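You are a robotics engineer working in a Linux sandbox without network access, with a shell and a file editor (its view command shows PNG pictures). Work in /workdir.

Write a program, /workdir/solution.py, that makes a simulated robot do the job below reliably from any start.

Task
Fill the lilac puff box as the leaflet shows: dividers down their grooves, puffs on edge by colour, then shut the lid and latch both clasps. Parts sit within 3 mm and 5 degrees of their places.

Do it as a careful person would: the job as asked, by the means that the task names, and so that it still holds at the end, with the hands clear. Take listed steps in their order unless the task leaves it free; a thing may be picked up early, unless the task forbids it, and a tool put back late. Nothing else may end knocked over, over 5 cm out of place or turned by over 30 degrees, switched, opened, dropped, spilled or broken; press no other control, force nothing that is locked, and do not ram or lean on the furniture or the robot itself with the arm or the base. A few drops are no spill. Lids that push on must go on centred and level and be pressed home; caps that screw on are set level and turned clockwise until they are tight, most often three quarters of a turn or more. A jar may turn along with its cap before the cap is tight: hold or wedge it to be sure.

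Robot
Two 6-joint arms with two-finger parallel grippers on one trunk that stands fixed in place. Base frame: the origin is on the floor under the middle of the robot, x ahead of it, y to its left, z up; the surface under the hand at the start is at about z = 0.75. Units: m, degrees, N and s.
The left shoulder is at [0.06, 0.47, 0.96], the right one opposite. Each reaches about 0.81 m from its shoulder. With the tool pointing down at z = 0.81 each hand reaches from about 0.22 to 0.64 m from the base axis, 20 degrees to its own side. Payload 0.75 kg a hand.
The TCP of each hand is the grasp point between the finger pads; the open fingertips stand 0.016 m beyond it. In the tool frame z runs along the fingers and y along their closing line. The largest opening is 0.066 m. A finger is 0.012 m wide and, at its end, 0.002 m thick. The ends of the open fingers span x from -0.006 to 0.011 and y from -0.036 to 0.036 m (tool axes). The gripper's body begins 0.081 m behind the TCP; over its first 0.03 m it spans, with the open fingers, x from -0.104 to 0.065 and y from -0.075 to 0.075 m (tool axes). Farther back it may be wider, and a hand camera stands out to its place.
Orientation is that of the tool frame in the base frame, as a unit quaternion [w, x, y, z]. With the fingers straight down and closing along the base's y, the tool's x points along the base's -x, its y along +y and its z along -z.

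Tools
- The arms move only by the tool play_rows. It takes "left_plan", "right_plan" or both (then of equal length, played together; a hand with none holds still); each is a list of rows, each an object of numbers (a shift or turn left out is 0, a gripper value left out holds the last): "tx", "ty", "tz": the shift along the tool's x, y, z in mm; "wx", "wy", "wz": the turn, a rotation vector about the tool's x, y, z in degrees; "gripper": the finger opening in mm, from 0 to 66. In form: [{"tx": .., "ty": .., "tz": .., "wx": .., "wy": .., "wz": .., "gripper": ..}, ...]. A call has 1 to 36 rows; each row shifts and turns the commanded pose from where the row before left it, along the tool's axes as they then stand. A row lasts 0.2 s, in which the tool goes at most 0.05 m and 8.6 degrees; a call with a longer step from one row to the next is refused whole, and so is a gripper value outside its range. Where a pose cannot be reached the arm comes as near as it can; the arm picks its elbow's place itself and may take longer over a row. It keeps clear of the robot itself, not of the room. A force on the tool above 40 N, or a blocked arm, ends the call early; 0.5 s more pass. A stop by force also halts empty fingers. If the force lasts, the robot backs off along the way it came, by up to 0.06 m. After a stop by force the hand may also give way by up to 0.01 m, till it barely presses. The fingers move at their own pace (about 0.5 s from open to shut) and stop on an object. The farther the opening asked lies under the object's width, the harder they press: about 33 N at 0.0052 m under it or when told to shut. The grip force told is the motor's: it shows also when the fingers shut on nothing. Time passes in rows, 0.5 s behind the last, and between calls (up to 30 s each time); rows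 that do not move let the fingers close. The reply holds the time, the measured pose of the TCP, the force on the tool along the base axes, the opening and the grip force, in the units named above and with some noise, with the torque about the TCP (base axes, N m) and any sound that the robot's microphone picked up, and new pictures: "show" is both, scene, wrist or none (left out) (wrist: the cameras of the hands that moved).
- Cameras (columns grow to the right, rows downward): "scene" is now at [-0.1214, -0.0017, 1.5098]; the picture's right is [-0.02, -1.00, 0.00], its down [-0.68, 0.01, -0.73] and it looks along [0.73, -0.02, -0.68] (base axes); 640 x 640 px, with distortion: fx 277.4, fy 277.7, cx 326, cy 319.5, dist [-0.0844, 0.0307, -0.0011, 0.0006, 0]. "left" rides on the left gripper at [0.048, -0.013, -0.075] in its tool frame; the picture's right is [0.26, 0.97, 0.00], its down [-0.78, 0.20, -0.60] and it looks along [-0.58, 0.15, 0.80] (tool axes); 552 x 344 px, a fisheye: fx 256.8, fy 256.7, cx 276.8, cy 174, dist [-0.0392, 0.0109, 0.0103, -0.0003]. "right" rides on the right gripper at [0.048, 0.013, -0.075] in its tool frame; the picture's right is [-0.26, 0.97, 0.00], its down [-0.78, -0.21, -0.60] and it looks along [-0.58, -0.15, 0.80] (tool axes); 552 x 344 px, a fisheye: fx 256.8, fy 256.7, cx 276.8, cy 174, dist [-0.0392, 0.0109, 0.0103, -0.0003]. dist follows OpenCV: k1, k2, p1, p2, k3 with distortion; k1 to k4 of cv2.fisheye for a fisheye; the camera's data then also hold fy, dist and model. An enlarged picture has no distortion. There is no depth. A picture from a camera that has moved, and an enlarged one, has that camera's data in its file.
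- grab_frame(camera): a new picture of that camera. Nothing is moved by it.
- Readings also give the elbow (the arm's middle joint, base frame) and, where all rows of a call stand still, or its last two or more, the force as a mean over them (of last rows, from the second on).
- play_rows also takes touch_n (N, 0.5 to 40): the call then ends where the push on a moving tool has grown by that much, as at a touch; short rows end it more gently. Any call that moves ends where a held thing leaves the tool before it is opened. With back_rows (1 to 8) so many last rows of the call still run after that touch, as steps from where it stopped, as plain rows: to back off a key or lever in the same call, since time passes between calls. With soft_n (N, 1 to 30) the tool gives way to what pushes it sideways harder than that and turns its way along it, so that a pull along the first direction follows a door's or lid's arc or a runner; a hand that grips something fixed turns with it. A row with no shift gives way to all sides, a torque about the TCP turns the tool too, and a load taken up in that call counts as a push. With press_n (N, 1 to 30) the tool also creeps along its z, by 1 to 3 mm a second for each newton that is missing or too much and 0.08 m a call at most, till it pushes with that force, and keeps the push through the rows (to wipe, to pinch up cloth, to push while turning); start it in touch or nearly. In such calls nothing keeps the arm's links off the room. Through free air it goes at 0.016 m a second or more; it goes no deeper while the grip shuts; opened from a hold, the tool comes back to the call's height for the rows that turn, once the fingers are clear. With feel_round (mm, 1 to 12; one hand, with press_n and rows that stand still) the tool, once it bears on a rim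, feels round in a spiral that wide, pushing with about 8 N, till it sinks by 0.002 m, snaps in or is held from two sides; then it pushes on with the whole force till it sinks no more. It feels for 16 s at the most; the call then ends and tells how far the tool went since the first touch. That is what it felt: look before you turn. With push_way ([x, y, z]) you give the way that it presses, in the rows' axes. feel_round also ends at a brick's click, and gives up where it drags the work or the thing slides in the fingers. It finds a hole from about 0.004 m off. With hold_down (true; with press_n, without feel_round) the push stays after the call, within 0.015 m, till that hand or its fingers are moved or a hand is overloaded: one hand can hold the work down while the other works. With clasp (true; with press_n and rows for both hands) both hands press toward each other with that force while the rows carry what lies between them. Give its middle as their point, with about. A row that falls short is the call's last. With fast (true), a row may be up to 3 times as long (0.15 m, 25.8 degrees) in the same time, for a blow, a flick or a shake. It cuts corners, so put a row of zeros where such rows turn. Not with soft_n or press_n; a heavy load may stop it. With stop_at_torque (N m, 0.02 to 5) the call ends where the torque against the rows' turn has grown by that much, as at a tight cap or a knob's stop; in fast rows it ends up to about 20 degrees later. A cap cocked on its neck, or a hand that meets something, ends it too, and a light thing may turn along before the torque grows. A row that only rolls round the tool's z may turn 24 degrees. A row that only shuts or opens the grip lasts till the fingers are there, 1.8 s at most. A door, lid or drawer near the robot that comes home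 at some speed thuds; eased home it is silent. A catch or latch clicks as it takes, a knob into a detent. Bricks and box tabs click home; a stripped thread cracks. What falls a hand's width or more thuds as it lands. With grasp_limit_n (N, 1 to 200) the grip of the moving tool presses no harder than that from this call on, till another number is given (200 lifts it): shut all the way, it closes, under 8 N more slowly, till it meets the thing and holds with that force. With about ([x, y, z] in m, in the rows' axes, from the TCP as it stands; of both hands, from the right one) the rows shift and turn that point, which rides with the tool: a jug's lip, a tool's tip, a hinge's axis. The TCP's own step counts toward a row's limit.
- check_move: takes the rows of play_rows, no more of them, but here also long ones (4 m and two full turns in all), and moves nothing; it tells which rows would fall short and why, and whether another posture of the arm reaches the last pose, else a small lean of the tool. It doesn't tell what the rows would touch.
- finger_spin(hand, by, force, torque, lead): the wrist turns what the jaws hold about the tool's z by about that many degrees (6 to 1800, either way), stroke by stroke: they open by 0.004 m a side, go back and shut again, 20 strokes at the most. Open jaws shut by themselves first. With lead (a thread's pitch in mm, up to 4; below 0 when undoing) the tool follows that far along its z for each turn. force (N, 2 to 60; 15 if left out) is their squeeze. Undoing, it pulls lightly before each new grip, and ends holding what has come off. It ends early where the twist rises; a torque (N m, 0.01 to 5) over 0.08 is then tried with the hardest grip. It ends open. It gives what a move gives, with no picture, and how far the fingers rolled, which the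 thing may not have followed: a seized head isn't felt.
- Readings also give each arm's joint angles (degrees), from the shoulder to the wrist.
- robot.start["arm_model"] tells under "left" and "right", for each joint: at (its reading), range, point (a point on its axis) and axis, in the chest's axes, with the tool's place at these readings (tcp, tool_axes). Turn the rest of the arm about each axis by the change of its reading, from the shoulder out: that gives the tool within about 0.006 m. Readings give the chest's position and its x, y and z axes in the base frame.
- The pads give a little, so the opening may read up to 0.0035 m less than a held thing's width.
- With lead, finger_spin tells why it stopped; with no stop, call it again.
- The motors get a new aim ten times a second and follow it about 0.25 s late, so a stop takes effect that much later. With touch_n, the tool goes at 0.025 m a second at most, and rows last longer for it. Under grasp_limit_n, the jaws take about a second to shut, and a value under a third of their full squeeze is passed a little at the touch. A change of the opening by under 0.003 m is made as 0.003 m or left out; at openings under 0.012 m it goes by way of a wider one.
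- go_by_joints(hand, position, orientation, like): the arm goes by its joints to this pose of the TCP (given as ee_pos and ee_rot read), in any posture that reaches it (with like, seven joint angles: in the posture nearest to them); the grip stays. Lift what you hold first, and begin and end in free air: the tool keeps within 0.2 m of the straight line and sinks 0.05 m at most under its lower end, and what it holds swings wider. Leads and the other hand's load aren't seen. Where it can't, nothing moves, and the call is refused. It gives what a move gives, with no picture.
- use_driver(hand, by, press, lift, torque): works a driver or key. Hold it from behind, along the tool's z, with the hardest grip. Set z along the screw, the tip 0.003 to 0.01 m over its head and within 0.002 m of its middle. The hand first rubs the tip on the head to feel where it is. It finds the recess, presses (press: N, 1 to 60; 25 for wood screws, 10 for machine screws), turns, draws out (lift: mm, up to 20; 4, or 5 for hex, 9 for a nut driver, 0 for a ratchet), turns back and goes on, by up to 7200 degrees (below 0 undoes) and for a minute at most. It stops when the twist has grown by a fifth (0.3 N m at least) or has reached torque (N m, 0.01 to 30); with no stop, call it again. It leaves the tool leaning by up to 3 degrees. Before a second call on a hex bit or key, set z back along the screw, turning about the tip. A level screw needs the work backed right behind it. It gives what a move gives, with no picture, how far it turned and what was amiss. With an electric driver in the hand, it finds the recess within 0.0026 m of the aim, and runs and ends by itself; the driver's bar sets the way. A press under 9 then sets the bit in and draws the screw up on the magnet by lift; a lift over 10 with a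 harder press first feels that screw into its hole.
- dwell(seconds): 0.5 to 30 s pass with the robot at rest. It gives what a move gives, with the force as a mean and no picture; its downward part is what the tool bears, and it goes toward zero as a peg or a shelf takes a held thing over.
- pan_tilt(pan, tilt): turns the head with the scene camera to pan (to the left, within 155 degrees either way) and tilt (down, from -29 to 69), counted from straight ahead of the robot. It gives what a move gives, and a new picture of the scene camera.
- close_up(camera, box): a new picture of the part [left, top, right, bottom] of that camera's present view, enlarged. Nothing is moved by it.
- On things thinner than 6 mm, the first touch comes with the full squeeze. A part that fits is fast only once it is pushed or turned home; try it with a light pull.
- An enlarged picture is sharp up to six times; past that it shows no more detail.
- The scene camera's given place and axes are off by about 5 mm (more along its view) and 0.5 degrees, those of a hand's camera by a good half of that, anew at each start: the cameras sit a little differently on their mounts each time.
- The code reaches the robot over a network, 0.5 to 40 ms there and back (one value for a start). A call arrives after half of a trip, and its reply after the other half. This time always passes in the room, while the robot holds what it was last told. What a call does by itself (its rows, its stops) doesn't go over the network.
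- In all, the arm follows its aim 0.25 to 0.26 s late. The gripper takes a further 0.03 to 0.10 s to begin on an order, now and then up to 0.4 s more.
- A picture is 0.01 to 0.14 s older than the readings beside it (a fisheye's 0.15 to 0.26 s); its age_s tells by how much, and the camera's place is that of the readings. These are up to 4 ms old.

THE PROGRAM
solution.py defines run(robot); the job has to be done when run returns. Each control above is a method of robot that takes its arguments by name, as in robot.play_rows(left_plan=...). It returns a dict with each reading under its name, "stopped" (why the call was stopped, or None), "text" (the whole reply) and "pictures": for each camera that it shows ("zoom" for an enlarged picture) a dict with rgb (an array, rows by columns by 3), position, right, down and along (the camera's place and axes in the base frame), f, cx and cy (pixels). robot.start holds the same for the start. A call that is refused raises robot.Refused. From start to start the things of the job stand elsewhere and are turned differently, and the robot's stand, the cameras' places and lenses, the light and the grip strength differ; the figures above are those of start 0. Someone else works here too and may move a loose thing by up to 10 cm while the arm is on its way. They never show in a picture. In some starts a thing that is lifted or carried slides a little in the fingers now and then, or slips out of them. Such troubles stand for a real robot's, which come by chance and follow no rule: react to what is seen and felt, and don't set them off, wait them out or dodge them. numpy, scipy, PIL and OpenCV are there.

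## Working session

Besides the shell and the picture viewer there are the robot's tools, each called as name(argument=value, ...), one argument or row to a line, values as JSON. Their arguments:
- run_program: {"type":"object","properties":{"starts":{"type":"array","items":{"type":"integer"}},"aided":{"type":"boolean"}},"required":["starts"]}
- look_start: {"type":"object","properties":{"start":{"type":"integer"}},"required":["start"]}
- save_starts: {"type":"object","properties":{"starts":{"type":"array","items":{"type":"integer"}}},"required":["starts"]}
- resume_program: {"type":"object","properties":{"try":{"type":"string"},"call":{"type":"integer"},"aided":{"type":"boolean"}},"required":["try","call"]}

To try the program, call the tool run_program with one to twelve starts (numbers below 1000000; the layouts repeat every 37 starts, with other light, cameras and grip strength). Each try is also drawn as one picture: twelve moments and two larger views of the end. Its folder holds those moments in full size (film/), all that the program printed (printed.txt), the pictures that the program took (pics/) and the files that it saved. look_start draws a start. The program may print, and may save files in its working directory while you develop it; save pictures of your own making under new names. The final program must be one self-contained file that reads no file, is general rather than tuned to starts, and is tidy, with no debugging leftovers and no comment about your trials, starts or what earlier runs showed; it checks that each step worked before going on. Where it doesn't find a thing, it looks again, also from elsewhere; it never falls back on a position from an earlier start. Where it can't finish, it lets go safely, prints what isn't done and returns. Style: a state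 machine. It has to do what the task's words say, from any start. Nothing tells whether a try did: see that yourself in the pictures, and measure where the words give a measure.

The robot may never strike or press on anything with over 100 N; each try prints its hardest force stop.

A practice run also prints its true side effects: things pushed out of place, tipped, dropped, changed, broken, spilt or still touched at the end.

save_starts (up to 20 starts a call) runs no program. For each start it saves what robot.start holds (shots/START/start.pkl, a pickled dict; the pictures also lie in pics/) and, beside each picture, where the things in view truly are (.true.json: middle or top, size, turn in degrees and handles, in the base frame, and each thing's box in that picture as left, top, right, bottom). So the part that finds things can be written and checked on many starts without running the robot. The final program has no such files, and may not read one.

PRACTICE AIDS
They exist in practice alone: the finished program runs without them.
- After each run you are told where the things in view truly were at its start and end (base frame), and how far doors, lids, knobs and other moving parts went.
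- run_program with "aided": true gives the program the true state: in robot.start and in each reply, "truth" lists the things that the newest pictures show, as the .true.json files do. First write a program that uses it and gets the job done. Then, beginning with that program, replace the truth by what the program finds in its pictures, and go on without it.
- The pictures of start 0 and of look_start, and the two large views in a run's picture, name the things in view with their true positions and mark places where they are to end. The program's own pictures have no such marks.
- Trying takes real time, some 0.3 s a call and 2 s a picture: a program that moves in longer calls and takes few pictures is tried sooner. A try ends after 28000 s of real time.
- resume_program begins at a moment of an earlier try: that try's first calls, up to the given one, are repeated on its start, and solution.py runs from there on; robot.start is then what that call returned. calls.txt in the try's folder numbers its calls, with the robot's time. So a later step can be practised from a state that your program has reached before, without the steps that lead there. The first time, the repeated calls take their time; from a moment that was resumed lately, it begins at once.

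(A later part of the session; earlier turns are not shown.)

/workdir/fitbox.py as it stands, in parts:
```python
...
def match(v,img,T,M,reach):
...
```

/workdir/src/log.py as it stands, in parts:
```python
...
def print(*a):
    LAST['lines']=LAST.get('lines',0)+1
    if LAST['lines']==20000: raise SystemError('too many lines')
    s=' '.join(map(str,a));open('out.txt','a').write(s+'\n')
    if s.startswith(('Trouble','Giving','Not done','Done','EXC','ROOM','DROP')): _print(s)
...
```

```bash
cd /workdir && cat src/log.py src/p8.py lib.py sim.py
```

```text
# ======== dev logging layer
import pickle,traceback
np.set_printoptions(precision=2,suppress=True,linewidth=200)
LOG=[];LAST={}
def fmt(T): v=to_vec(T);return '%s %s'%((v[:3]*1000).round(1),np.degrees(v[3:]).round(1))
_print=print
def print(*a):
    LAST['lines']=LAST.get('lines',0)+1
    if LAST['lines']==20000: raise SystemError('too many lines')
    s=' '.join(map(str,a));open('out.txt','a').write(s+'\n')
    if s.startswith(('Trouble','Giving','Not done','Done','EXC','ROOM','DROP')): _print(s)
log=print
_fi=Fit.__init__
def _fit(self,*a,**k): _fi(self,*a,**k);LAST['fit']=self;LAST.get('fits',[]).append(self)
Fit.__init__=_fit
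def _entry(a,v):
    if not hasattr(v,'no'):
        v.no=len(LOG);v.im=np.clip(v.rgb[:,:,::-1]*(190/v.white.max()),0,255).astype(np.uint8).copy()
        LOG.append(dict(arm=a.name,state=LAST.get('state'),jpg=cv2.imencode('.jpg',v.rgb,[1,97,cv2.IMWRITE_JPEG_SAMPLING_FACTOR,cv2.IMWRITE_JPEG_SAMPLING_FACTOR_444])[1],cast=v.cast,f=v.f,c=v.c,tool=a.tool,mount=a.mount,q=a.q,base=a.base,offset=a.offset,width=a.width,part=a.part and a.part.name,held0=a.held,poses={t.name:t.pose for t in LAST['things']},dividers=set(LAST['things'][0].dividers),lid=LAST['things'][0].lid))
    return LOG[v.no]
def _mark(v,col):
    f=LAST['fit']
    for p,k in zip(v.pixels(apply(f.T,f.found[:,:3])),f.met):
        if abs(p).max()<3000: cv2.circle(v.im,(int(p[0]*16),int(p[1]*16)),14,col if k else (0,0,255),-1,cv2.LINE_AA,4)
    cv2.imwrite('d%03d.jpg'%v.no,v.im)
_loc=Arm.locate
def _locate(a,th,v,**k):
    e=_entry(a,v);ok=_loc(a,th,v,**k);f=LAST['fit'];e.update(T=f.T,thing=th.name,pose=th.pose,tool1=a.tool,ok=ok);_mark(v,(0,160,0))
    print('  %d'%v.no,a.name[0],th.name,'ok' if ok else 'NO',k or '','s %.2f n %d'%(f.share,f.count),'moved',(f.x[6:]*[1000,1000,57]).round(1),'tip',fmt(inv(th.pose)@a.tool@TIP@DOWN));return ok
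Arm.locate=_locate
_ins=Arm.inspect
def _inspect(a,v):
    e=_entry(a,v);h=a.held;ok=_ins(a,v);f=LAST['fit'];e['held']=a.held;_mark(v,(255,100,0))
    print('  %d    held'%v.no,'ok' if ok else 'NO','s %.2f n %d'%(f.share,f.count),'by',fmt(inv(h)@a.held),'at',fmt(inv(LAST['things'][0].pose)@a.tool@a.held));return ok
Arm.inspect=_inspect
_sp=Arm.spot
def _spot(a,part,guesses,v,*r,**k):
    e=_entry(a,v);LAST['fits']=[];T=_sp(a,part,guesses,v,*r,**k);fits=LAST.pop('fits')
    if not fits: print('  %d    spot'%v.no,'no guess');cv2.imwrite('d%03d.jpg'%v.no,v.im);return T
    f=LAST['fit']=max(fits,key=lambda f:f.share*(f.count>=15));e.setdefault('spots',[]).append((part.name,guesses[0],T));_mark(v,(255,0,255))
    print('  %d    spot'%v.no,part.name,'s %.2f n %d'%(f.share,f.count),T is not None and fmt(inv(guesses[0])@T));return T
Arm.spot=_spot
def _snap(job):
    d={k:v for k,v in job.__dict__.items() if k not in('robot','arms','left','right','arm','scene','first_scene')}
    d['armstate']={a.name:{k:v for k,v in a.__dict__.items() if k not in('robot','reply','lens')} for a in job.arms};d['armname']=getattr(job,'arm',job.left).name
    return d
def _plain(o):
    if isinstance(o,np.ndarray): return ('nd',o.round(6).tolist())
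    if isinstance(o,(np.floating,np.integer,np.bool_)): return o.item()
    if isinstance(o,Counter): return ('counter',dict(o))
    if isinstance(o,dict): return {k:_plain(v) for k,v in o.items()}
    if isinstance(o,list): return [_plain(v) for v in o]
    if isinstance(o,(Box,Rack,Tray,Puff,Divider,Strayed)): return ('obj',type(o).__name__,{k:_plain(v) for k,v in o.__dict__.items() if k not in('rim','lid_rim','ribs')})
    return o
def _unplain(o):
    if isinstance(o,tuple) and o and o[0]=='nd': return np.array(o[1])
    if isinstance(o,tuple) and o and o[0]=='counter': return Counter(o[1])
    if isinstance(o,tuple) and o and o[0]=='obj':
        c=globals()[o[1]];x=c() if c in(Box,Rack,Tray) else c.__new__(c);x.__dict__.update(_unplain(o[2]));return x
    if isinstance(o,dict): return {k:_unplain(v) for k,v in o.items()}
    if isinstance(o,list): return [_unplain(v) for v in o]
    return o
class _Count:
    def __init__(s,r,n): s.r=r;s.n=n;s.Refused=r.Refused;s.start=r.start;s.clock=0
    def __getattr__(s,k):
        f=getattr(s.r,k)
        def g(**kw):
            s.n+=1;r=f(**kw);s.clock=r.get('clock',s.clock)
            if r.get('truth'): LAST['truth']=r['truth']
            if r.get('heard'): print('  heard',r['heard'])
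            if r.get('stopped'): print('  stopped',r['stopped'])
            return r
        return g
def _wrap(name):
    f=getattr(Job,name)
    def g(job):
        LAST['state']=name;r=job.robot;LAST['n']=LAST.get('n',0)+1
        if LAST['n']>700: raise SystemError('too many states')
        if name!='choose': print('STATE',name,'call',r.n,'t %.0f'%r.clock,'goal',job.goal)
        if name in('shut_lid','latch','finish'): trace(r,name)
        open('states.txt','a').write(repr((r.n,name,_plain(_snap(job))))+'\n')
        return f(job)
    setattr(Job,name,g)
for _n in 'make_room check_divider check_puffs begin survey choose finish fetch_divider seat_divider fetch_puff hand_over seat_puff drop_puff lift_misplaced shut_lid latch find_stray scan_table pick_stray lay_aside'.split():
    if hasattr(Job,_n): _wrap(_n)
_fot=find_on_table
def find_on_table(v,t,o):
    T=_fot(v,t,o);cv2.imwrite('s%03d.jpg'%len(LOG),np.clip(v.rgb[:,:,::-1]*(190/v.white.max()),0,255).astype(np.uint8));print('  survey',t.name,T is not None and fmt(T));return T
def _score(robot):
    t=robot.grab_frame(camera='scene')['truth'];t=t['things'] if isinstance(t,dict) else t
    d=np.array([x['centre'] for x in t if x['name']=='divider']);b=[x for x in t if 'box' in x['name']][0]
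    B=flat_pose(*b['centre'][:2],0.781,b['yaw']+90)@shift(0.0021)
    if len(d)==5 and abs(apply(inv(B),d)[:,0]).max()<0.003:
        e=apply(inv(B),d);e=e[np.argsort(-e[:,1])];print('TRUE mean of dividers',e.mean(0)*1000);B=B@flat_pose(e[:,0].mean()/3,e[:,1].mean()/2,0,-np.degrees(np.polyfit(e[:,1],e[:,0],1)[0]))
    o=[]
    for x in t:
        p=apply(inv(B),x['centre'])
        if x['name']=='divider': k=np.argmin(abs(p[1]-np.array(GROOVES)));e=p-[0,GROOVES[k],0];n='D%d'%k
        elif 'cushion' in x['name']: k=min((i for i in range(12) if PLACES[i][0] in x['name']),key=lambda i:abs(p[1]-PLACES[i][1]));e=p-[0,PLACES[k][1],0];n='P%d'%k
        else: continue
        o.append((np.linalg.norm(e)*1000,n,e*1000,(x['yaw']-yaw_of(B)+45)%90-45,x['tilt']))
    for r in sorted(o,key=lambda r:(r[1][0],int(r[1][1:]))): print('TRUE',r[1],r[2].round(1),'%.0f'%r[3],r[4])
    print('Done score: n %d worst'%len(o),' '.join('%s %.1f'%(r[1],r[0]) for r in sorted(o,key=lambda r:-r[0])[:3]),'yaw %.0f'%max(abs(r[3]) for r in o))
def trace(robot,tag=''):
    if 'truth' not in LAST and 'truth' not in robot.start: return
    t=robot.grab_frame(camera='scene')['truth'];t=t['things'] if isinstance(t,dict) else t
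    d=np.array([x['centre'] for x in t if x['name']=='divider']);b=[x for x in t if 'box' in x['name']]
    if not b: return print('TRACE',tag,'box hidden')
    b=b[0];B=flat_pose(*b['centre'][:2],0.781,b['yaw']+90)@shift(0.0021)
    P=np.array([x['centre'] for x in t if 'cushion' in x['name']]);o=''
    e=apply(inv(B),d) if len(d) else []
    if len(e)>2 and abs(e[:,0]).max()<0.005:
        B=B@flat_pose(0,0,0,-np.degrees(np.polyfit(e[:,1],e[:,0],1)[0]));P=apply(inv(B),P);P=P[np.argsort(-P[:,1])]
        o='div %.1f puffs %s mean %.1f'%(1000*e[:,0].mean(),' '.join('%.0f'%x for x in 1000*P[:,0]),1000*P[:,0].mean())
    print('TRACE',tag,'box',(np.array(b['centre'])*1000).round(),'%.1f'%yaw_of(B),'tilt',b['tilt'],o)
def tips(arm,tag=''):
    T=inv(LAST['things'][0].pose)@arm.tool;w=arm.width/2
    t=apply(T,[(0.0038,w,0.0164),(0.0038,-w,0.0164)]);t=t[np.argsort(t[:,0])]
    print('   ',tag,'near',(t[0]*1000).round(1),'far',(t[1]*1000).round(1),'al %.1f'%np.degrees(np.arctan2(t[1,2]-t[0,2],t[1,0]-t[0,0])),'w %.1f'%(arm.width*1000),arm.reply[arm.name+'_gripper_force'],'F',(LAST['things'][0].pose[:3,:3].T@arm.force).round(1))
_send=Arm.send
def _sendlog(a,rows,**k):
    try: _send(a,rows,**k)
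    finally:
        if LAST.get('state')=='latch' and (a.tool@TIP)[2,3]<TABLE+0.09: tips(a,str(rows[0].get('gripper','P' if 'press_n' in k else ''))[:4])
        if LAST.get('state')=='latch' and (a.tool@TIP)[2,3]<TABLE+0.075:
            open('press.txt','a').write(repr((a.name,rows,{x:(list(map(float,y)) if x=='push_way' else y) for x,y in k.items()},a.q.tolist(),a.force.tolist(),a.reply[a.name+'_ft_torque']))+'\n')
            if globals().get('TRACE'): trace(a.robot)
Arm.send=_sendlog
def run(robot):
    R=globals().get('RESUME');robot=_Count(robot,R[0] if R else 0)
    if R: robot.start=dict(robot.dwell(seconds=0.5),pictures={n:robot.grab_frame(camera=n)['pictures'][n] for n in SIDE})
    job=Job(robot)
    if R:
        d=_unplain(R[2])
        for a in job.arms:
            q,w=a.q,a.width;a.__dict__.update(d['armstate'][a.name]);a.q,a.width=q,w
            if a.cast is not None: a.cast=np.float32(a.cast)
        job.arm=getattr(job,d.pop('armname'));d.pop('armstate');job.__dict__.update(d);job.begin=getattr(job,R[1])
    LAST['things']=(job.box,job.rack,job.tray)
    try:
        if 'probe' in globals(): probe(job)
        else: job.run()
    except Exception: print('EXC',traceback.format_exc())
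    finally:
        if 'truth' in robot.start or 'truth' in LAST: _score(robot)
        print('END t %.0f'%robot.clock,'box',job.box.pose is not None and fmt(job.box.pose));pickle.dump(LOG,open('log.pkl','wb'))

# dev: the fingers open by themselves now and then
def truth_now(robot):
    t=robot.grab_frame(camera='scene').get('truth',[]);return t['things'] if isinstance(t,dict) else t
def tell(robot,name,tag):
    B=LAST['things'][0].pose
    c=[x for x in truth_now(robot) if (x['name']=='divider' if name=='divider' else 'cushion' in x['name'] and name.split()[0] in x['name'])]
    print('   ',tag,name,[(tuple((apply(inv(B),x['centre'])*1000).round().astype(int).tolist()),round(x['yaw']-yaw_of(B)),x['tilt']) for x in c])
_send2=Arm.send
def _sendslip(a,rows,**k):
    if 'rng' not in LAST: LAST['rng']=np.random.default_rng(int(abs(a.robot.start['right_ee_pos'][0])*1e4)+SEED);LAST['drops']=0
    rng=LAST['rng']
    if a.part is not None and isinstance(a.part,DROP_KINDS):
        if not hasattr(a.part,'fuse'): a.part.fuse=int(rng.integers(4,FUSE)) if rng.random()<DROP_P and LAST['drops']<MAX_DROPS else 10**6
        moving=[i for i,r in enumerate(rows) if 'wx' in r]
        if len(rows)>3 and a.part.fuse<len(moving) and not k and not any('gripper' in r for r in rows) and not (LAST['state']=='hand_over' and all(x.part for x in LAST['job'].arms)):
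            n=min(moving[a.part.fuse],32);a.part.fuse=10**6;LAST['drops']+=1
            rows=[dict(r) for r in (rows+[STILL]*3)[:n+3]];rows[n]['gripper']=min(66,1000*a.width+16);name=a.part.name
            a.robot.play_rows(**{a.name+'_plan':rows});a.robot.play_rows(**{a.name+'_plan':[{'gripper':0},STILL,STILL]})
            a.wait(1.0);a.lose_track();print('DROP',name,'in',LAST['state'],a.name,'at',fmt(inv(LAST['things'][0].pose)@a.tool@a.held));tell(a.robot,name,'lies')
            a.check_hold();return
        a.part.fuse-=min(len(moving),a.part.fuse)
    _send2(a,rows,**k)
Arm.send=_sendslip
_ji=Job.__init__
def _init(j,r): _ji(j,r);LAST['job']=j
Job.__init__=_init
_ps=Job.pick_stray
def _pick(j):
    name=j.strays[0].part.name;tell(j.robot,name,'before');r=_ps(j);tell(j.robot,name,'after');return r
Job.pick_stray=_pick
SEED=0;DROP_KINDS=(Puff,);DROP_P=0.45;FUSE=70;MAX_DROPS=4
from dev import *
for f in('geo','track','things','arm','job'):exec(open(f'/workdir/src/{f}.py').read())
from mont import mont
np.set_printoptions(precision=2)
def logview(e,cast=None):
    rgb=e['rgb'] if 'rgb' in e else cv2.imdecode(e['jpg'],1)
    return View(dict(rgb=rgb,right=[1,0,0],down=[0,1,0],along=[0,0,1],position=[0,0,0],f=e['f'][0],cx=e['c'][0],cy=e['c'][1]),e.get('cast',cast))
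def fmt(T): v=to_vec(T);return '%s %s'%((v[:3]*1000).round(1),np.degrees(v[3:]).round(1))
def fake(e):
    a=Arm.__new__(Arm);a.name=e['arm'];a.q=e['q'];a.base=e.get('base',np.eye(4));a.offset=e['offset'];a.mount=e['mount'];a.cast=e.get('cast');a.width=e['width'];a.offsets={'box':0,'rack':0,'tray':0};a.held=e.get('held0');a.part=None;return a
def log(r): return pickle.load(open(glob.glob(f'/workdir/runs/{r.rstrip("/") if r.endswith("/") else r+"*"}/log.pkl')[0],'rb'))
def zoom(v,P,r=40,s=5,lines=(),gain=None):
    u=v.pixels(P);x0,y0=int(u[0])-r,int(u[1])-r
    im=np.clip(v.rgb[:,:,::-1]*(gain or 200/v.white.max()),0,255).astype(np.uint8)
    M=np.float32([[s,0,-x0*s+(s-1)/2],[0,s,-y0*s+(s-1)/2]]);o=cv2.warpAffine(im,M,(2*r*s,2*r*s),flags=cv2.INTER_CUBIC)
    for L,c in lines:
        for p in v.pixels(L):
            q=M@[*p,1]
            if abs(q).max()<3000: cv2.circle(o,(int(q[0]*16),int(q[1]*16)),18,c,-1,cv2.LINE_AA,4)
    return o
def scatter(x,y,cols,title='',size=(520,400)):
    im=np.full((size[1],size[0],3),255,np.uint8);x0,x1,y0,y1=x.min(),x.max(),y.min(),y.max()
    X=lambda v:int(40+(v-x0)/(x1-x0)*(size[0]-50));Y=lambda v:int(size[1]-20-(v-y0)/(y1-y0)*(size[1]-40))
    for lo,hi,ax in((x0,x1,0),(y0,y1,1)):
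        st=min(s for s in(.001,.002,.005,.01,.02,.05,.1,.2,.5,1,2,5,10,20,50) if (hi-lo)/s<9)
        for v in np.arange(np.ceil(lo/st)*st,hi,st):
            cv2.line(im,*(((X(v),0),(X(v),size[1]-15)) if ax==0 else((35,Y(v)),(size[0],Y(v)))),(220,220,220));cv2.putText(im,'%g'%round(v,3),(X(v)-12,size[1]-3) if ax==0 else(0,Y(v)),0,0.38,(0,0,0))
    for a,b,c in zip(x,y,cols): cv2.circle(im,(X(a),Y(b)),2,c,-1)
    cv2.putText(im,title,(50,12),0,0.5,(0,0,0));return im
"""offline kinematic harness: python sim.py [noise_mm] [layouts...]"""
import sys,json,numpy as np
for f in('geo','track','things','arm','job'):exec(open(f'/workdir/src/{f}.py').read())
np.set_printoptions(precision=1,suppress=True)
def fmt(T): v=to_vec(T);return '%s %s'%((v[:3]*1000).round(1),np.degrees(v[3:]).round(1))
def truth(i):
    t=json.load(open(f'/workdir/shots/{i}/pics/000_scene.true.json'))['things']
    b=[x for x in t if 'box' in x['name']][0];dv=[x for x in t if x['name']=='divider'];pf=[x for x in t if 'cushion' in x['name']]
    return (flat_pose(*b['centre'][:2],0.75,b['yaw']+90)@shift(0.0021),flat_pose(*np.mean([x['centre'] for x in dv],0)[:2],0.75,dv[0]['yaw']+90),flat_pose(*np.mean([x['centre'] for x in pf],0)[:2],0.75,pf[0]['yaw']))
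S={};OUT=[]
def log(*a):
    if a[0] in('LID','LATCH','ROOM'): OUT.append(' '.join('%.0f'%x if isinstance(x,float) else str(x) for x in a))
def parts(name,T):
    q,hand=inverse(name,T),apply(T,HAND_OUTLINE)
    j=np.maximum(EASY_LOW-q,q-EASY_HIGH)
    return {'reach':(wrist_reach(name,T)-0.588)*1000,'trunk':1000*np.minimum(0.16-hand[:,0],0.93-hand[:,2]).max(),'base':1000*np.minimum(0.1-np.linalg.norm(hand[:,:2]-shoulder(name)[:2],axis=1),1.0-hand[:,2]).max(),'q%d'%j.argmax():np.degrees(j.max()),'low':1000*(0.76-hand[:,2].min())}
class A(Arm):
    def __init__(s,robot,name):
        s.name=name;s.base=np.eye(4);s.mount=nominal_mount(name);s.offset=np.zeros(6);s.offsets={};s.part=s.held=None;s.width=0.066;s.clicks=0;s.force=0;s.reply={name+'_gripper_force':0}
        s.q=s.command=inverse(name,shift(0.35,0.3*SIDE[name],1.03)@DOWN)
    def play(s,path,step,spin):
        for a,b in zip(path,path[1:]):
            n=int(abs(b-a).max()/0.06)+1
            for t in np.arange(1,n+1)/n:
                T=forward(s.name,a+(b-a)*t)
                for k,v in parts(s.name,T).items():
                    if v>(8 if k=='reach' else 3): key=(S['state'],s.name[0],k);S['bad'][key]=max(S['bad'].get(key,0),v)
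                z=(T@TIP)[2,3]-TABLE;z0=min((forward(s.name,q)@TIP)[2,3] for q in(a,b))-TABLE
                if z<z0-0.008 and z<0.115: key=(S['state'],s.name[0],'dip');S['bad'][key]=max(S['bad'].get(key,0),1000*(z0-z))
        s.q=path[-1]
    def send(s,rows,**k): s.clicks=1
    def ease(s,*r,**k): pass
    def wait(s,t): pass
    def lose_track(s): pass
    def grip(s,w,**k): s.width=w
    def take(s,part,place):
        s.grip=lambda *a,**k:None;s.width=part.thinnest+0.001;r=Arm.take(s,part,place);del s.grip;return r
    def release(s,w):
        t=-np.degrees(np.arctan2(*(inv(S['job'].box.pose)@s.tool@DOWN)[[0,2],2]));OUT.append('%s%d%s%.0f'%(s.part.name[0].upper() if s.part.name=='divider' else 'p',S['job'].goal,s.name[0],t)) if S['state']!='hand_over' else 0;s.part=None
    def picture(s,*a): return None
    def locate(s,th,v,wide=False): s.offsets[th.name]=s.offset;return True
    def inspect(s,v): return True
    def spot(s,p,g,*a): return g[0]
    def calibrate(s,v): return True
Arm0=Arm
Box.divider_offset=lambda *a:0.001;Box.clasp_front=lambda *a:0.062;Puff.ribbon=lambda *a:None
def sc(t,*a): t.colours=[PLACES[k][0] for k in S['rng'].permutation(12)]
Tray.sort_colours=sc
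def one(i,noise,seed=0):
    S.update(bad={},rng=np.random.default_rng(i+100*seed));OUT.clear()
    class R: Refused=KeyError
    job=Job.__new__(Job);job.robot=R;job.arms=job.left,job.right=A(0,'left'),A(0,'right');job.box,job.rack,job.tray=Box(),Rack(),Tray();job.arm=job.left;job.goal=None;job.strays=[];job.attempts=Counter();S['job']=job
    for t,T in zip((job.box,job.rack,job.tray),truth(i)): t.pose=t.home=T@planar(S['rng'].normal(size=3)*[noise,noise,noise*2])
    S['state']='survey'
    for a in job.arms: job.park(a,far=True)
    st=job.choose
    while st:
        S['state']=st.__name__
        try: st=st()
        except Trouble as e: OUT.append('TROUBLE %s %s'%(S['state'],e));break
    _p(i,*OUT);
    if S['bad']: _p('      !!',' '.join('%s/%s/%s %.0f'%(*k,v) for k,v in S['bad'].items()))
_p=print
def print(*a):
    if not str(a[0]).startswith('Done'): _p(*a)
if __name__=='__main__':
    for i in map(int,sys.argv[2:] or range(37)): one(i,float(sys.argv[1])/1000)
```

```bash
cd /workdir && ls runs | tr '\n' ' ' | cut -c1-2500; echo; for d in runs/03[0-5]_*; do if grep -q "left the fingers\|stopped" $d/out.txt 2>/dev/null; then echo "== $d"; grep -n -B3 -A1 "left the fingers\|  stopped" $d/out.txt | cut -c1-190 | head -14; fi; done | head -120
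```

```text
003_start0 004_start0 005_start0 006_start0 007_start0 008_start1 008_start12 008_start14 008_start17 008_start2 008_start20 008_start26 008_start6 009_start0 010_start0 011_start0 012_start0 012_start40 012_start81 013_start0 014_start0 015_start0 016_start0 017_start0 018_start0 019_start0 020_start0 021_start0 022_start0 023_start0 024_start2 024_start6 025_start2 026_start2 026_start6 027_start0 027_start1 027_start10 027_start13 027_start14 027_start18 027_start25 027_start26 027_start27 027_start3 027_start5 027_start9 028_start26 029_start13 030_start0 030_start1 030_start10 030_start13 030_start14 030_start18 030_start2 030_start26 030_start27 030_start35 030_start5 030_start8 031_start18 031_start35 032_start35 033_start35 034_start35 035_start10 035_start14 035_start18 035_start2 035_start27 035_start28 035_start30 035_start7 035_start8 035_start9 036_start12 036_start17 036_start20 036_start26 036_start3 036_start9 037_start12 037_start3 037_start9 

== runs/030_start0
105-  44 l box ok  s 0.72 n 86 moved [-0.2 -1.4  0.3] tip [  0.3  99.7 124.7] [-1.  -4.  -0.1]
106-  44    held ok s 0.76 n 57 by [ 0.4  0.  -0.5] [-0.1 -0.   0.1] at [  0.6  99.5 103.9] [-0.5  0.1 -0.2]
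107-    ribbon -13.037636669424288
108:  stopped stopped in row 7 (left hand): the held thing left the tool; the commanded pose is now the measured one
109:Trouble: the brown puff has left the fingers
110-STATE find_stray call 155 t 231 goal 1
== runs/030_start13
220-  92    spot pink puff s 0.83 n 63 [-0.5  0.5  0.2] [ 1.4  0.  -0.3]
221-STATE seat_puff call 341 t 504 goal 5
222-  heard thud
223:  stopped stopped in row 8 (right hand): the held thing left the tool; the commanded pose is now the measured one
224:Trouble: the pink puff has left the fingers
225-STATE find_stray call 344 t 510 goal 5
--
356-     62 0.0645 6.5 [-2.9  -8.94 22.38]
357-     59 0.0626 11.4 [-3.32 -9.73 21.58]
358-  heard click
359:  stopped stopped in row 1 (right hand): the force on the tool passed its limit at 40 N (the readings are from after the stop); the commanded pose is now the measured one
360-  139 r box ok {'wide': True} s 0.77 n 67 moved [ 6.1  5.9 -1.4] tip [-46.7  63.4 128.6] [ -0.3 -32.1  93. ]
== runs/030_start8
105-STATE seat_divider call 134 t 195 goal 4
106-Giving up: setting in divider 4 has failed 8 times
107-STATE finish call 134 t 195 goal 4
108:  stopped stopped in row 11 (right hand): the force on the tool passed its limit at 40 N (the readings are from after the stop); the commanded pose is now the measured one
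109-Not done: 5 dividers to set in, 12 puffs to set in place, 1 lid to shut, 2 clasps to latch
== runs/035_start10
131-  51    held ok s 0.63 n 48 by [-0.1 -0.  -1.3] [ 0.4 -0.   0.6] at [-177.    24.   232.2] [-10.7  27.8  47.3]
132-STATE seat_puff call 218 t 338 goal 1
133-  heard thud
134:  stopped stopped in row 10 (left hand): the held thing left the tool; the commanded pose is now the measured one
135:Trouble: the brown puff has left the fingers
136-STATE find_stray call 220 t 342 goal 1
--
216-  85    held ok s 0.72 n 55 by [0.3 1.2 0.4] [ 3.1 -0.   0.3] at [ 2.1 69.2 72.7] [ 2.8 -1.5 -0.4]
217-  86 l box ok  s 0.72 n 63 moved [ 1.8 -1.3 -0.2] tip [-4.7 65.8 74.1] [-3.2 -6.9 -0.4]
218-  86    held ok s 0.64 n 49 by [5.7 0.8 2.4] [-0.8 -0.   0.7] at [ 4.1 66.2 57.1] [-2.2 -1.8  0.3]
219:  stopped stopped in row 6 (left hand): the force on the tool passed its limit at 40 N (the readings are from after the stop); the commanded pose is now the measured one
220-Trouble: the left arm was stopped: stopped in row 6 (left hand): the force on the tool passed its limit at 40 N (the readings are from after the stop); the commanded pose is now the meas
== runs/035_start18
98-  37 l box ok  s 0.59 n 41 moved [ 4.5  4.4 -0.6] tip [-6.6 86.7 82.5] [  0.5 -14.8   0.3]
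99-  37    held NO s 0.36 n 31 by [0. 0. 0.] [0. 0. 0.] at [-8.3 86.3 73.1] [ 0.7 -3.5  0.1]
100-    ends [-51.54  -1.42  12.36  38.29  -1.33  17.89]
101:  stopped stopped in row 8 (left hand): the force on the tool passed its limit at 43 N (the readings are from after the stop); the commanded pose is now the measured one
102-Trouble: the left arm was stopped: stopped in row 8 (left hand): the force on the tool passed its limit at 43 N (the readings are from after the stop); the commanded pose is now the meas
== runs/035_start2
215-  87    held ok s 0.72 n 54 by [ 0.3  0.1 -0.1] [ 0.3 -0.   0. ] at [-109.9  -16.6  228.6] [-11.1  27.4  41.2]
216-STATE seat_puff call 336 t 492 goal 5
217-  heard thud
218:  stopped stopped in row 9 (left hand): the held thing left the tool; the commanded pose is now the measured one
219:Trouble: the pink puff has left the fingers
220-STATE find_stray call 338 t 496 goal 5
```

```bash
cd /workdir && cat > t48.py <<'E'
import glob,re,collections
c=collections.Counter();ex=[]
for f in sorted(glob.glob('runs/03[0567]_*/out.txt')):
    st=None;n=0
    for l in open(f):
        if l.startswith('STATE'): st=l.split()[1];n=0
        m=re.match(r'\s+(\d+)\s+held (ok|NO) s ([\d.]+) n (\d+)',l)
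        if m and st in('seat_puff','drop_puff','hand_over','lift_misplaced'):
            n+=1;c[(st,min(n,3),m[2])]+=1
            if m[2]=='NO' and st in('seat_puff','drop_puff'): ex.append((f.split('/')[1],st,n,m[1],m[3],m[4]))
for k in sorted(c): print(k,c[k])
print(ex[:40])
E
python t48.py; cat t44.py | head -30; cat src/p7.py
```

```text
('drop_puff', 1, 'NO') 4
('drop_puff', 1, 'ok') 260
('drop_puff', 2, 'NO') 7
('drop_puff', 2, 'ok') 254
('drop_puff', 3, 'NO') 11
('drop_puff', 3, 'ok') 286
('hand_over', 1, 'NO') 5
('hand_over', 1, 'ok') 100
('hand_over', 2, 'NO') 2
('hand_over', 2, 'ok') 97
('seat_puff', 1, 'NO') 3
('seat_puff', 1, 'ok') 235
[('035_start10', 'drop_puff', 3, '90', '0.48', '36'), ('035_start10', 'drop_puff', 4, '91', '0.65', '49'), ('035_start10', 'drop_puff', 1, '99', '0.66', '50'), ('035_start10', 'drop_puff', 2, '100', '0.66', '50'), ('035_start2', 'drop_puff', 2, '97', '0.59', '44'), ('035_start2', 'drop_puff', 3, '98', '0.55', '42'), ('035_start2', 'drop_puff', 4, '99', '0.53', '40'), ('035_start2', 'drop_puff', 5, '100', '0.58', '44'), ('037_start3', 'drop_puff', 2, '104', '0.53', '40'), ('037_start3', 'drop_puff', 2, '121', '0.47', '35'), ('037_start3', 'seat_puff', 1, '122', '0.44', '32'), ('037_start3', 'drop_puff', 1, '123', '0.63', '46'), ('037_start3', 'drop_puff', 2, '124', '0.44', '32'), ('037_start3', 'drop_puff', 3, '125', '0.45', '33'), ('037_start3', 'seat_puff', 1, '126', '0.36', '27'), ('037_start3', 'drop_puff', 1, '127', '0.40', '29'), ('037_start3', 'drop_puff', 2, '128', '0.42', '29'), ('037_start3', 'drop_puff', 3, '129', '0.43', '30'), ('037_start3', 'drop_puff', 4, '130', '0.44', '32'), ('037_start3', 'seat_puff', 1, '131', '0.41', '30'), ('037_start3', 'drop_puff', 1, '132', '0.44', '31'), ('037_start3', 'drop_puff', 2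, '133', '0.50', '36'), ('037_start3', 'drop_puff', 3, '134', '0.41', '28'), ('037_start3', 'drop_puff', 4, '135', '0.35', '25'), ('037_start3', 'drop_puff', 5, '136', '0.50', '36')]
import sys,time
sys.argv=['x']
from sim import *
import sim
def mk(i):
    S.update(bad={},rng=np.random.default_rng(i),state='x')
    class R: Refused=KeyError
    job=Job.__new__(Job);job.robot=R;job.arms=job.left,job.right=A(0,'left'),A(0,'right');job.box,job.rack,job.tray=Box(),Rack(),Tray();job.arm=job.left;job.goal=None;job.strays=[];job.attempts=Counter();S['job']=job
    for t,T in zip((job.box,job.rack,job.tray),truth(i)): t.pose=t.home=T
    job.tray.sort_colours();job.box.dividers=set(range(5))
    for a in job.arms: a.by_rim=False
    return job
if __name__=='__main__':
  job=mk(0)
  for g in job.arms:
    t=job.other(g)
    for ang in (0,20,45,70,90,110,135,160):
        for tilt in (4,24):
            p=Puff('pink');p.tilt=tilt;g.part=p;g.by_rim=True
            axis=np.array([np.sin(np.radians(ang)),0,np.cos(np.radians(ang))])
            g.held=pose(np.column_stack([(0,1,0),axis,np.cross((0,1,0),axis)]),(0.0038,0,0.0164-0.004+0.0065*np.sin(np.radians(ang))))
            t0=time.time()
            try: offer,held=job.meeting(g,t)
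            except Stuck as e: print(g.name,ang,tilt,e);continue
            take=pinch(offer@held,tilt)
            # clearance between the two hands
            pg=apply(offer,np.vstack([finger_points(0.066),HAND_OUTLINE]));pt=apply(take,np.vstack([finger_points(0.03),HAND_OUTLINE]))
            d=np.linalg.norm(pg[:,None]-pt,axis=2)
            print(g.name,ang,tilt,'t %.1f'%(time.time()-t0),'giving',offer[:3,2].round(2),'taking',take[:3,2].round(2),'dot %.2f'%(offer[:3,2]@take[:3,2]),'strain %.0f %.0f'%(1000*g.strain(offer),1000*t.strain(take)),'gap %.0f'%(1000*d.min()),'q',np.degrees(inverse(g.name,offer)).round(),np.degrees(inverse(t.name,take)).round())

def truth_now(job):
    t=job.robot.grab_frame(camera='scene')['truth'];return t['things'] if isinstance(t,dict) else t
def probe(job):
    rng=np.random.default_rng(int(abs(job.robot.start['right_ee_pos'][0])*1e4)+int(abs(job.robot.start['left_ee_pos'][1])*1e4))
    def until(stop):
        state=job.choose if job.box.pose is not None else job.begin
        while True:
            try:
                nxt=state()
            except (Trouble,job.robot.Refused) as e:
                print('Trouble',e);job.strays=[];nxt=job.choose
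                if isinstance(e,Dropped): return
            if stop(nxt): return
            state=nxt
    until(lambda s:len(job.box.dividers)==5 and s==job.choose)
    job.attempts['room']=1;job.placer=lambda k:job.right
    arm=job.right;box=job.box;D=[]
    ks=[k for k in range(12) if min(effort(arm,t,job.place(k)) for t in TILTS)<12]
    print('reachable',ks)
    def shots(tag,colour,P):
        arm.grip(0.066);arm.rise(CRUISE);arm.wait(2)
        tr=truth_now(job);c=[x for x in tr if 'cushion' in x['name'] and colour in x['name']]
        print('DROP',tag,colour,'from',fmt(inv(box.pose)@P),[((apply(inv(box.pose),x['centre'])*1000).round(),round(x['yaw']-yaw_of(box.pose)),x['tilt']) for x in c])
        for h,near in((0.2,0),(0.115,1)):
            at=P[:3,3]
            if near and c: at=min((np.array(x['centre']) for x in c),key=lambda p:np.linalg.norm(p[:2]-P[:2,3]))
            F=raised(pose(box.pose[:3,:3],at),h);inward=unit((shoulder(arm.name)-F[:3,3])*[1,1,0])
            try: arm.travel(min([hand_at(pose(p=d*inward)@F,t) for d in np.arange(0,0.2,0.01) for t in(10,0)],key=lambda T:arm.strain(T)))
            except Trouble as e: print('Trouble',e);continue
            v=arm.picture(1.0,-0.4);t2=LAST['truth'];t2=t2['things'] if isinstance(t2,dict) else t2
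            th=min((box,job.tray),key=lambda t:np.linalg.norm(t.pose[:3,3]-at));arm.head_for(th);arm.locate(th,v)
            LOG[v.no].update(stray=colour,tag=tag,near=near,origin=P,truth=tr,truth2=t2,known=dict(box.puffs),full=set(job.tray.full),colours=job.tray.colours)
            pickle.dump(LOG,open('log.pkl','wb'))
    real={}
    for k in range(12):
        box.puffs={j:np.eye(4) for j in range(k)};job.strays=[]
        try:
            job.fetch_puff()
            colour=arm.part.colour
            if k in ks and k%2==0 and rng.random()<0.7:
                job.seat_puff();job.drop_puff();continue
            if k in ks:
                tag='own';off=shift(*(rng.normal(size=2)*[0.008,0.006]),rng.uniform(0.03,0.09))@turn('z',rng.normal()*5)
                job.approach(box,lambda:job.place(k)@off@shift(z=0.09-off[2,3])@inv(arm.held));arm.glide(job.place(k)@off@inv(arm.held))
            else:
                arm.rise(CRUISE);tag=['table','lid','tray','top'][k%4]
                F={'table':flat_pose(0.3,-0.06+rng.normal()*0.03,0.98,35),'lid':box.pose@shift(0.08,-0.06,0.11)@turn('z',rng.normal()*10),'tray':job.tray.pose@shift(*(rng.normal(size=2)*0.04),0.11),'top':box.pose@shift(0,rng.uniform(-0.12,0),0.11)@turn('z',rng.uniform(30,60))}[tag]
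                arm.travel(min([pinch(F,t) for t in TILTS],key=lambda T:arm.strain(T)))
            P=arm.tool@arm.held;arm.release(0.03);shots(tag,colour,P)
        except (Trouble,job.robot.Refused) as e:
            print('Trouble',e)
            if arm.part: arm.release(0.03)
    job.park(arm,far=True);job.park(job.left,far=True)
    v=View(job.robot.pan_tilt(pan=0,tilt=52)['pictures']['scene'])
```

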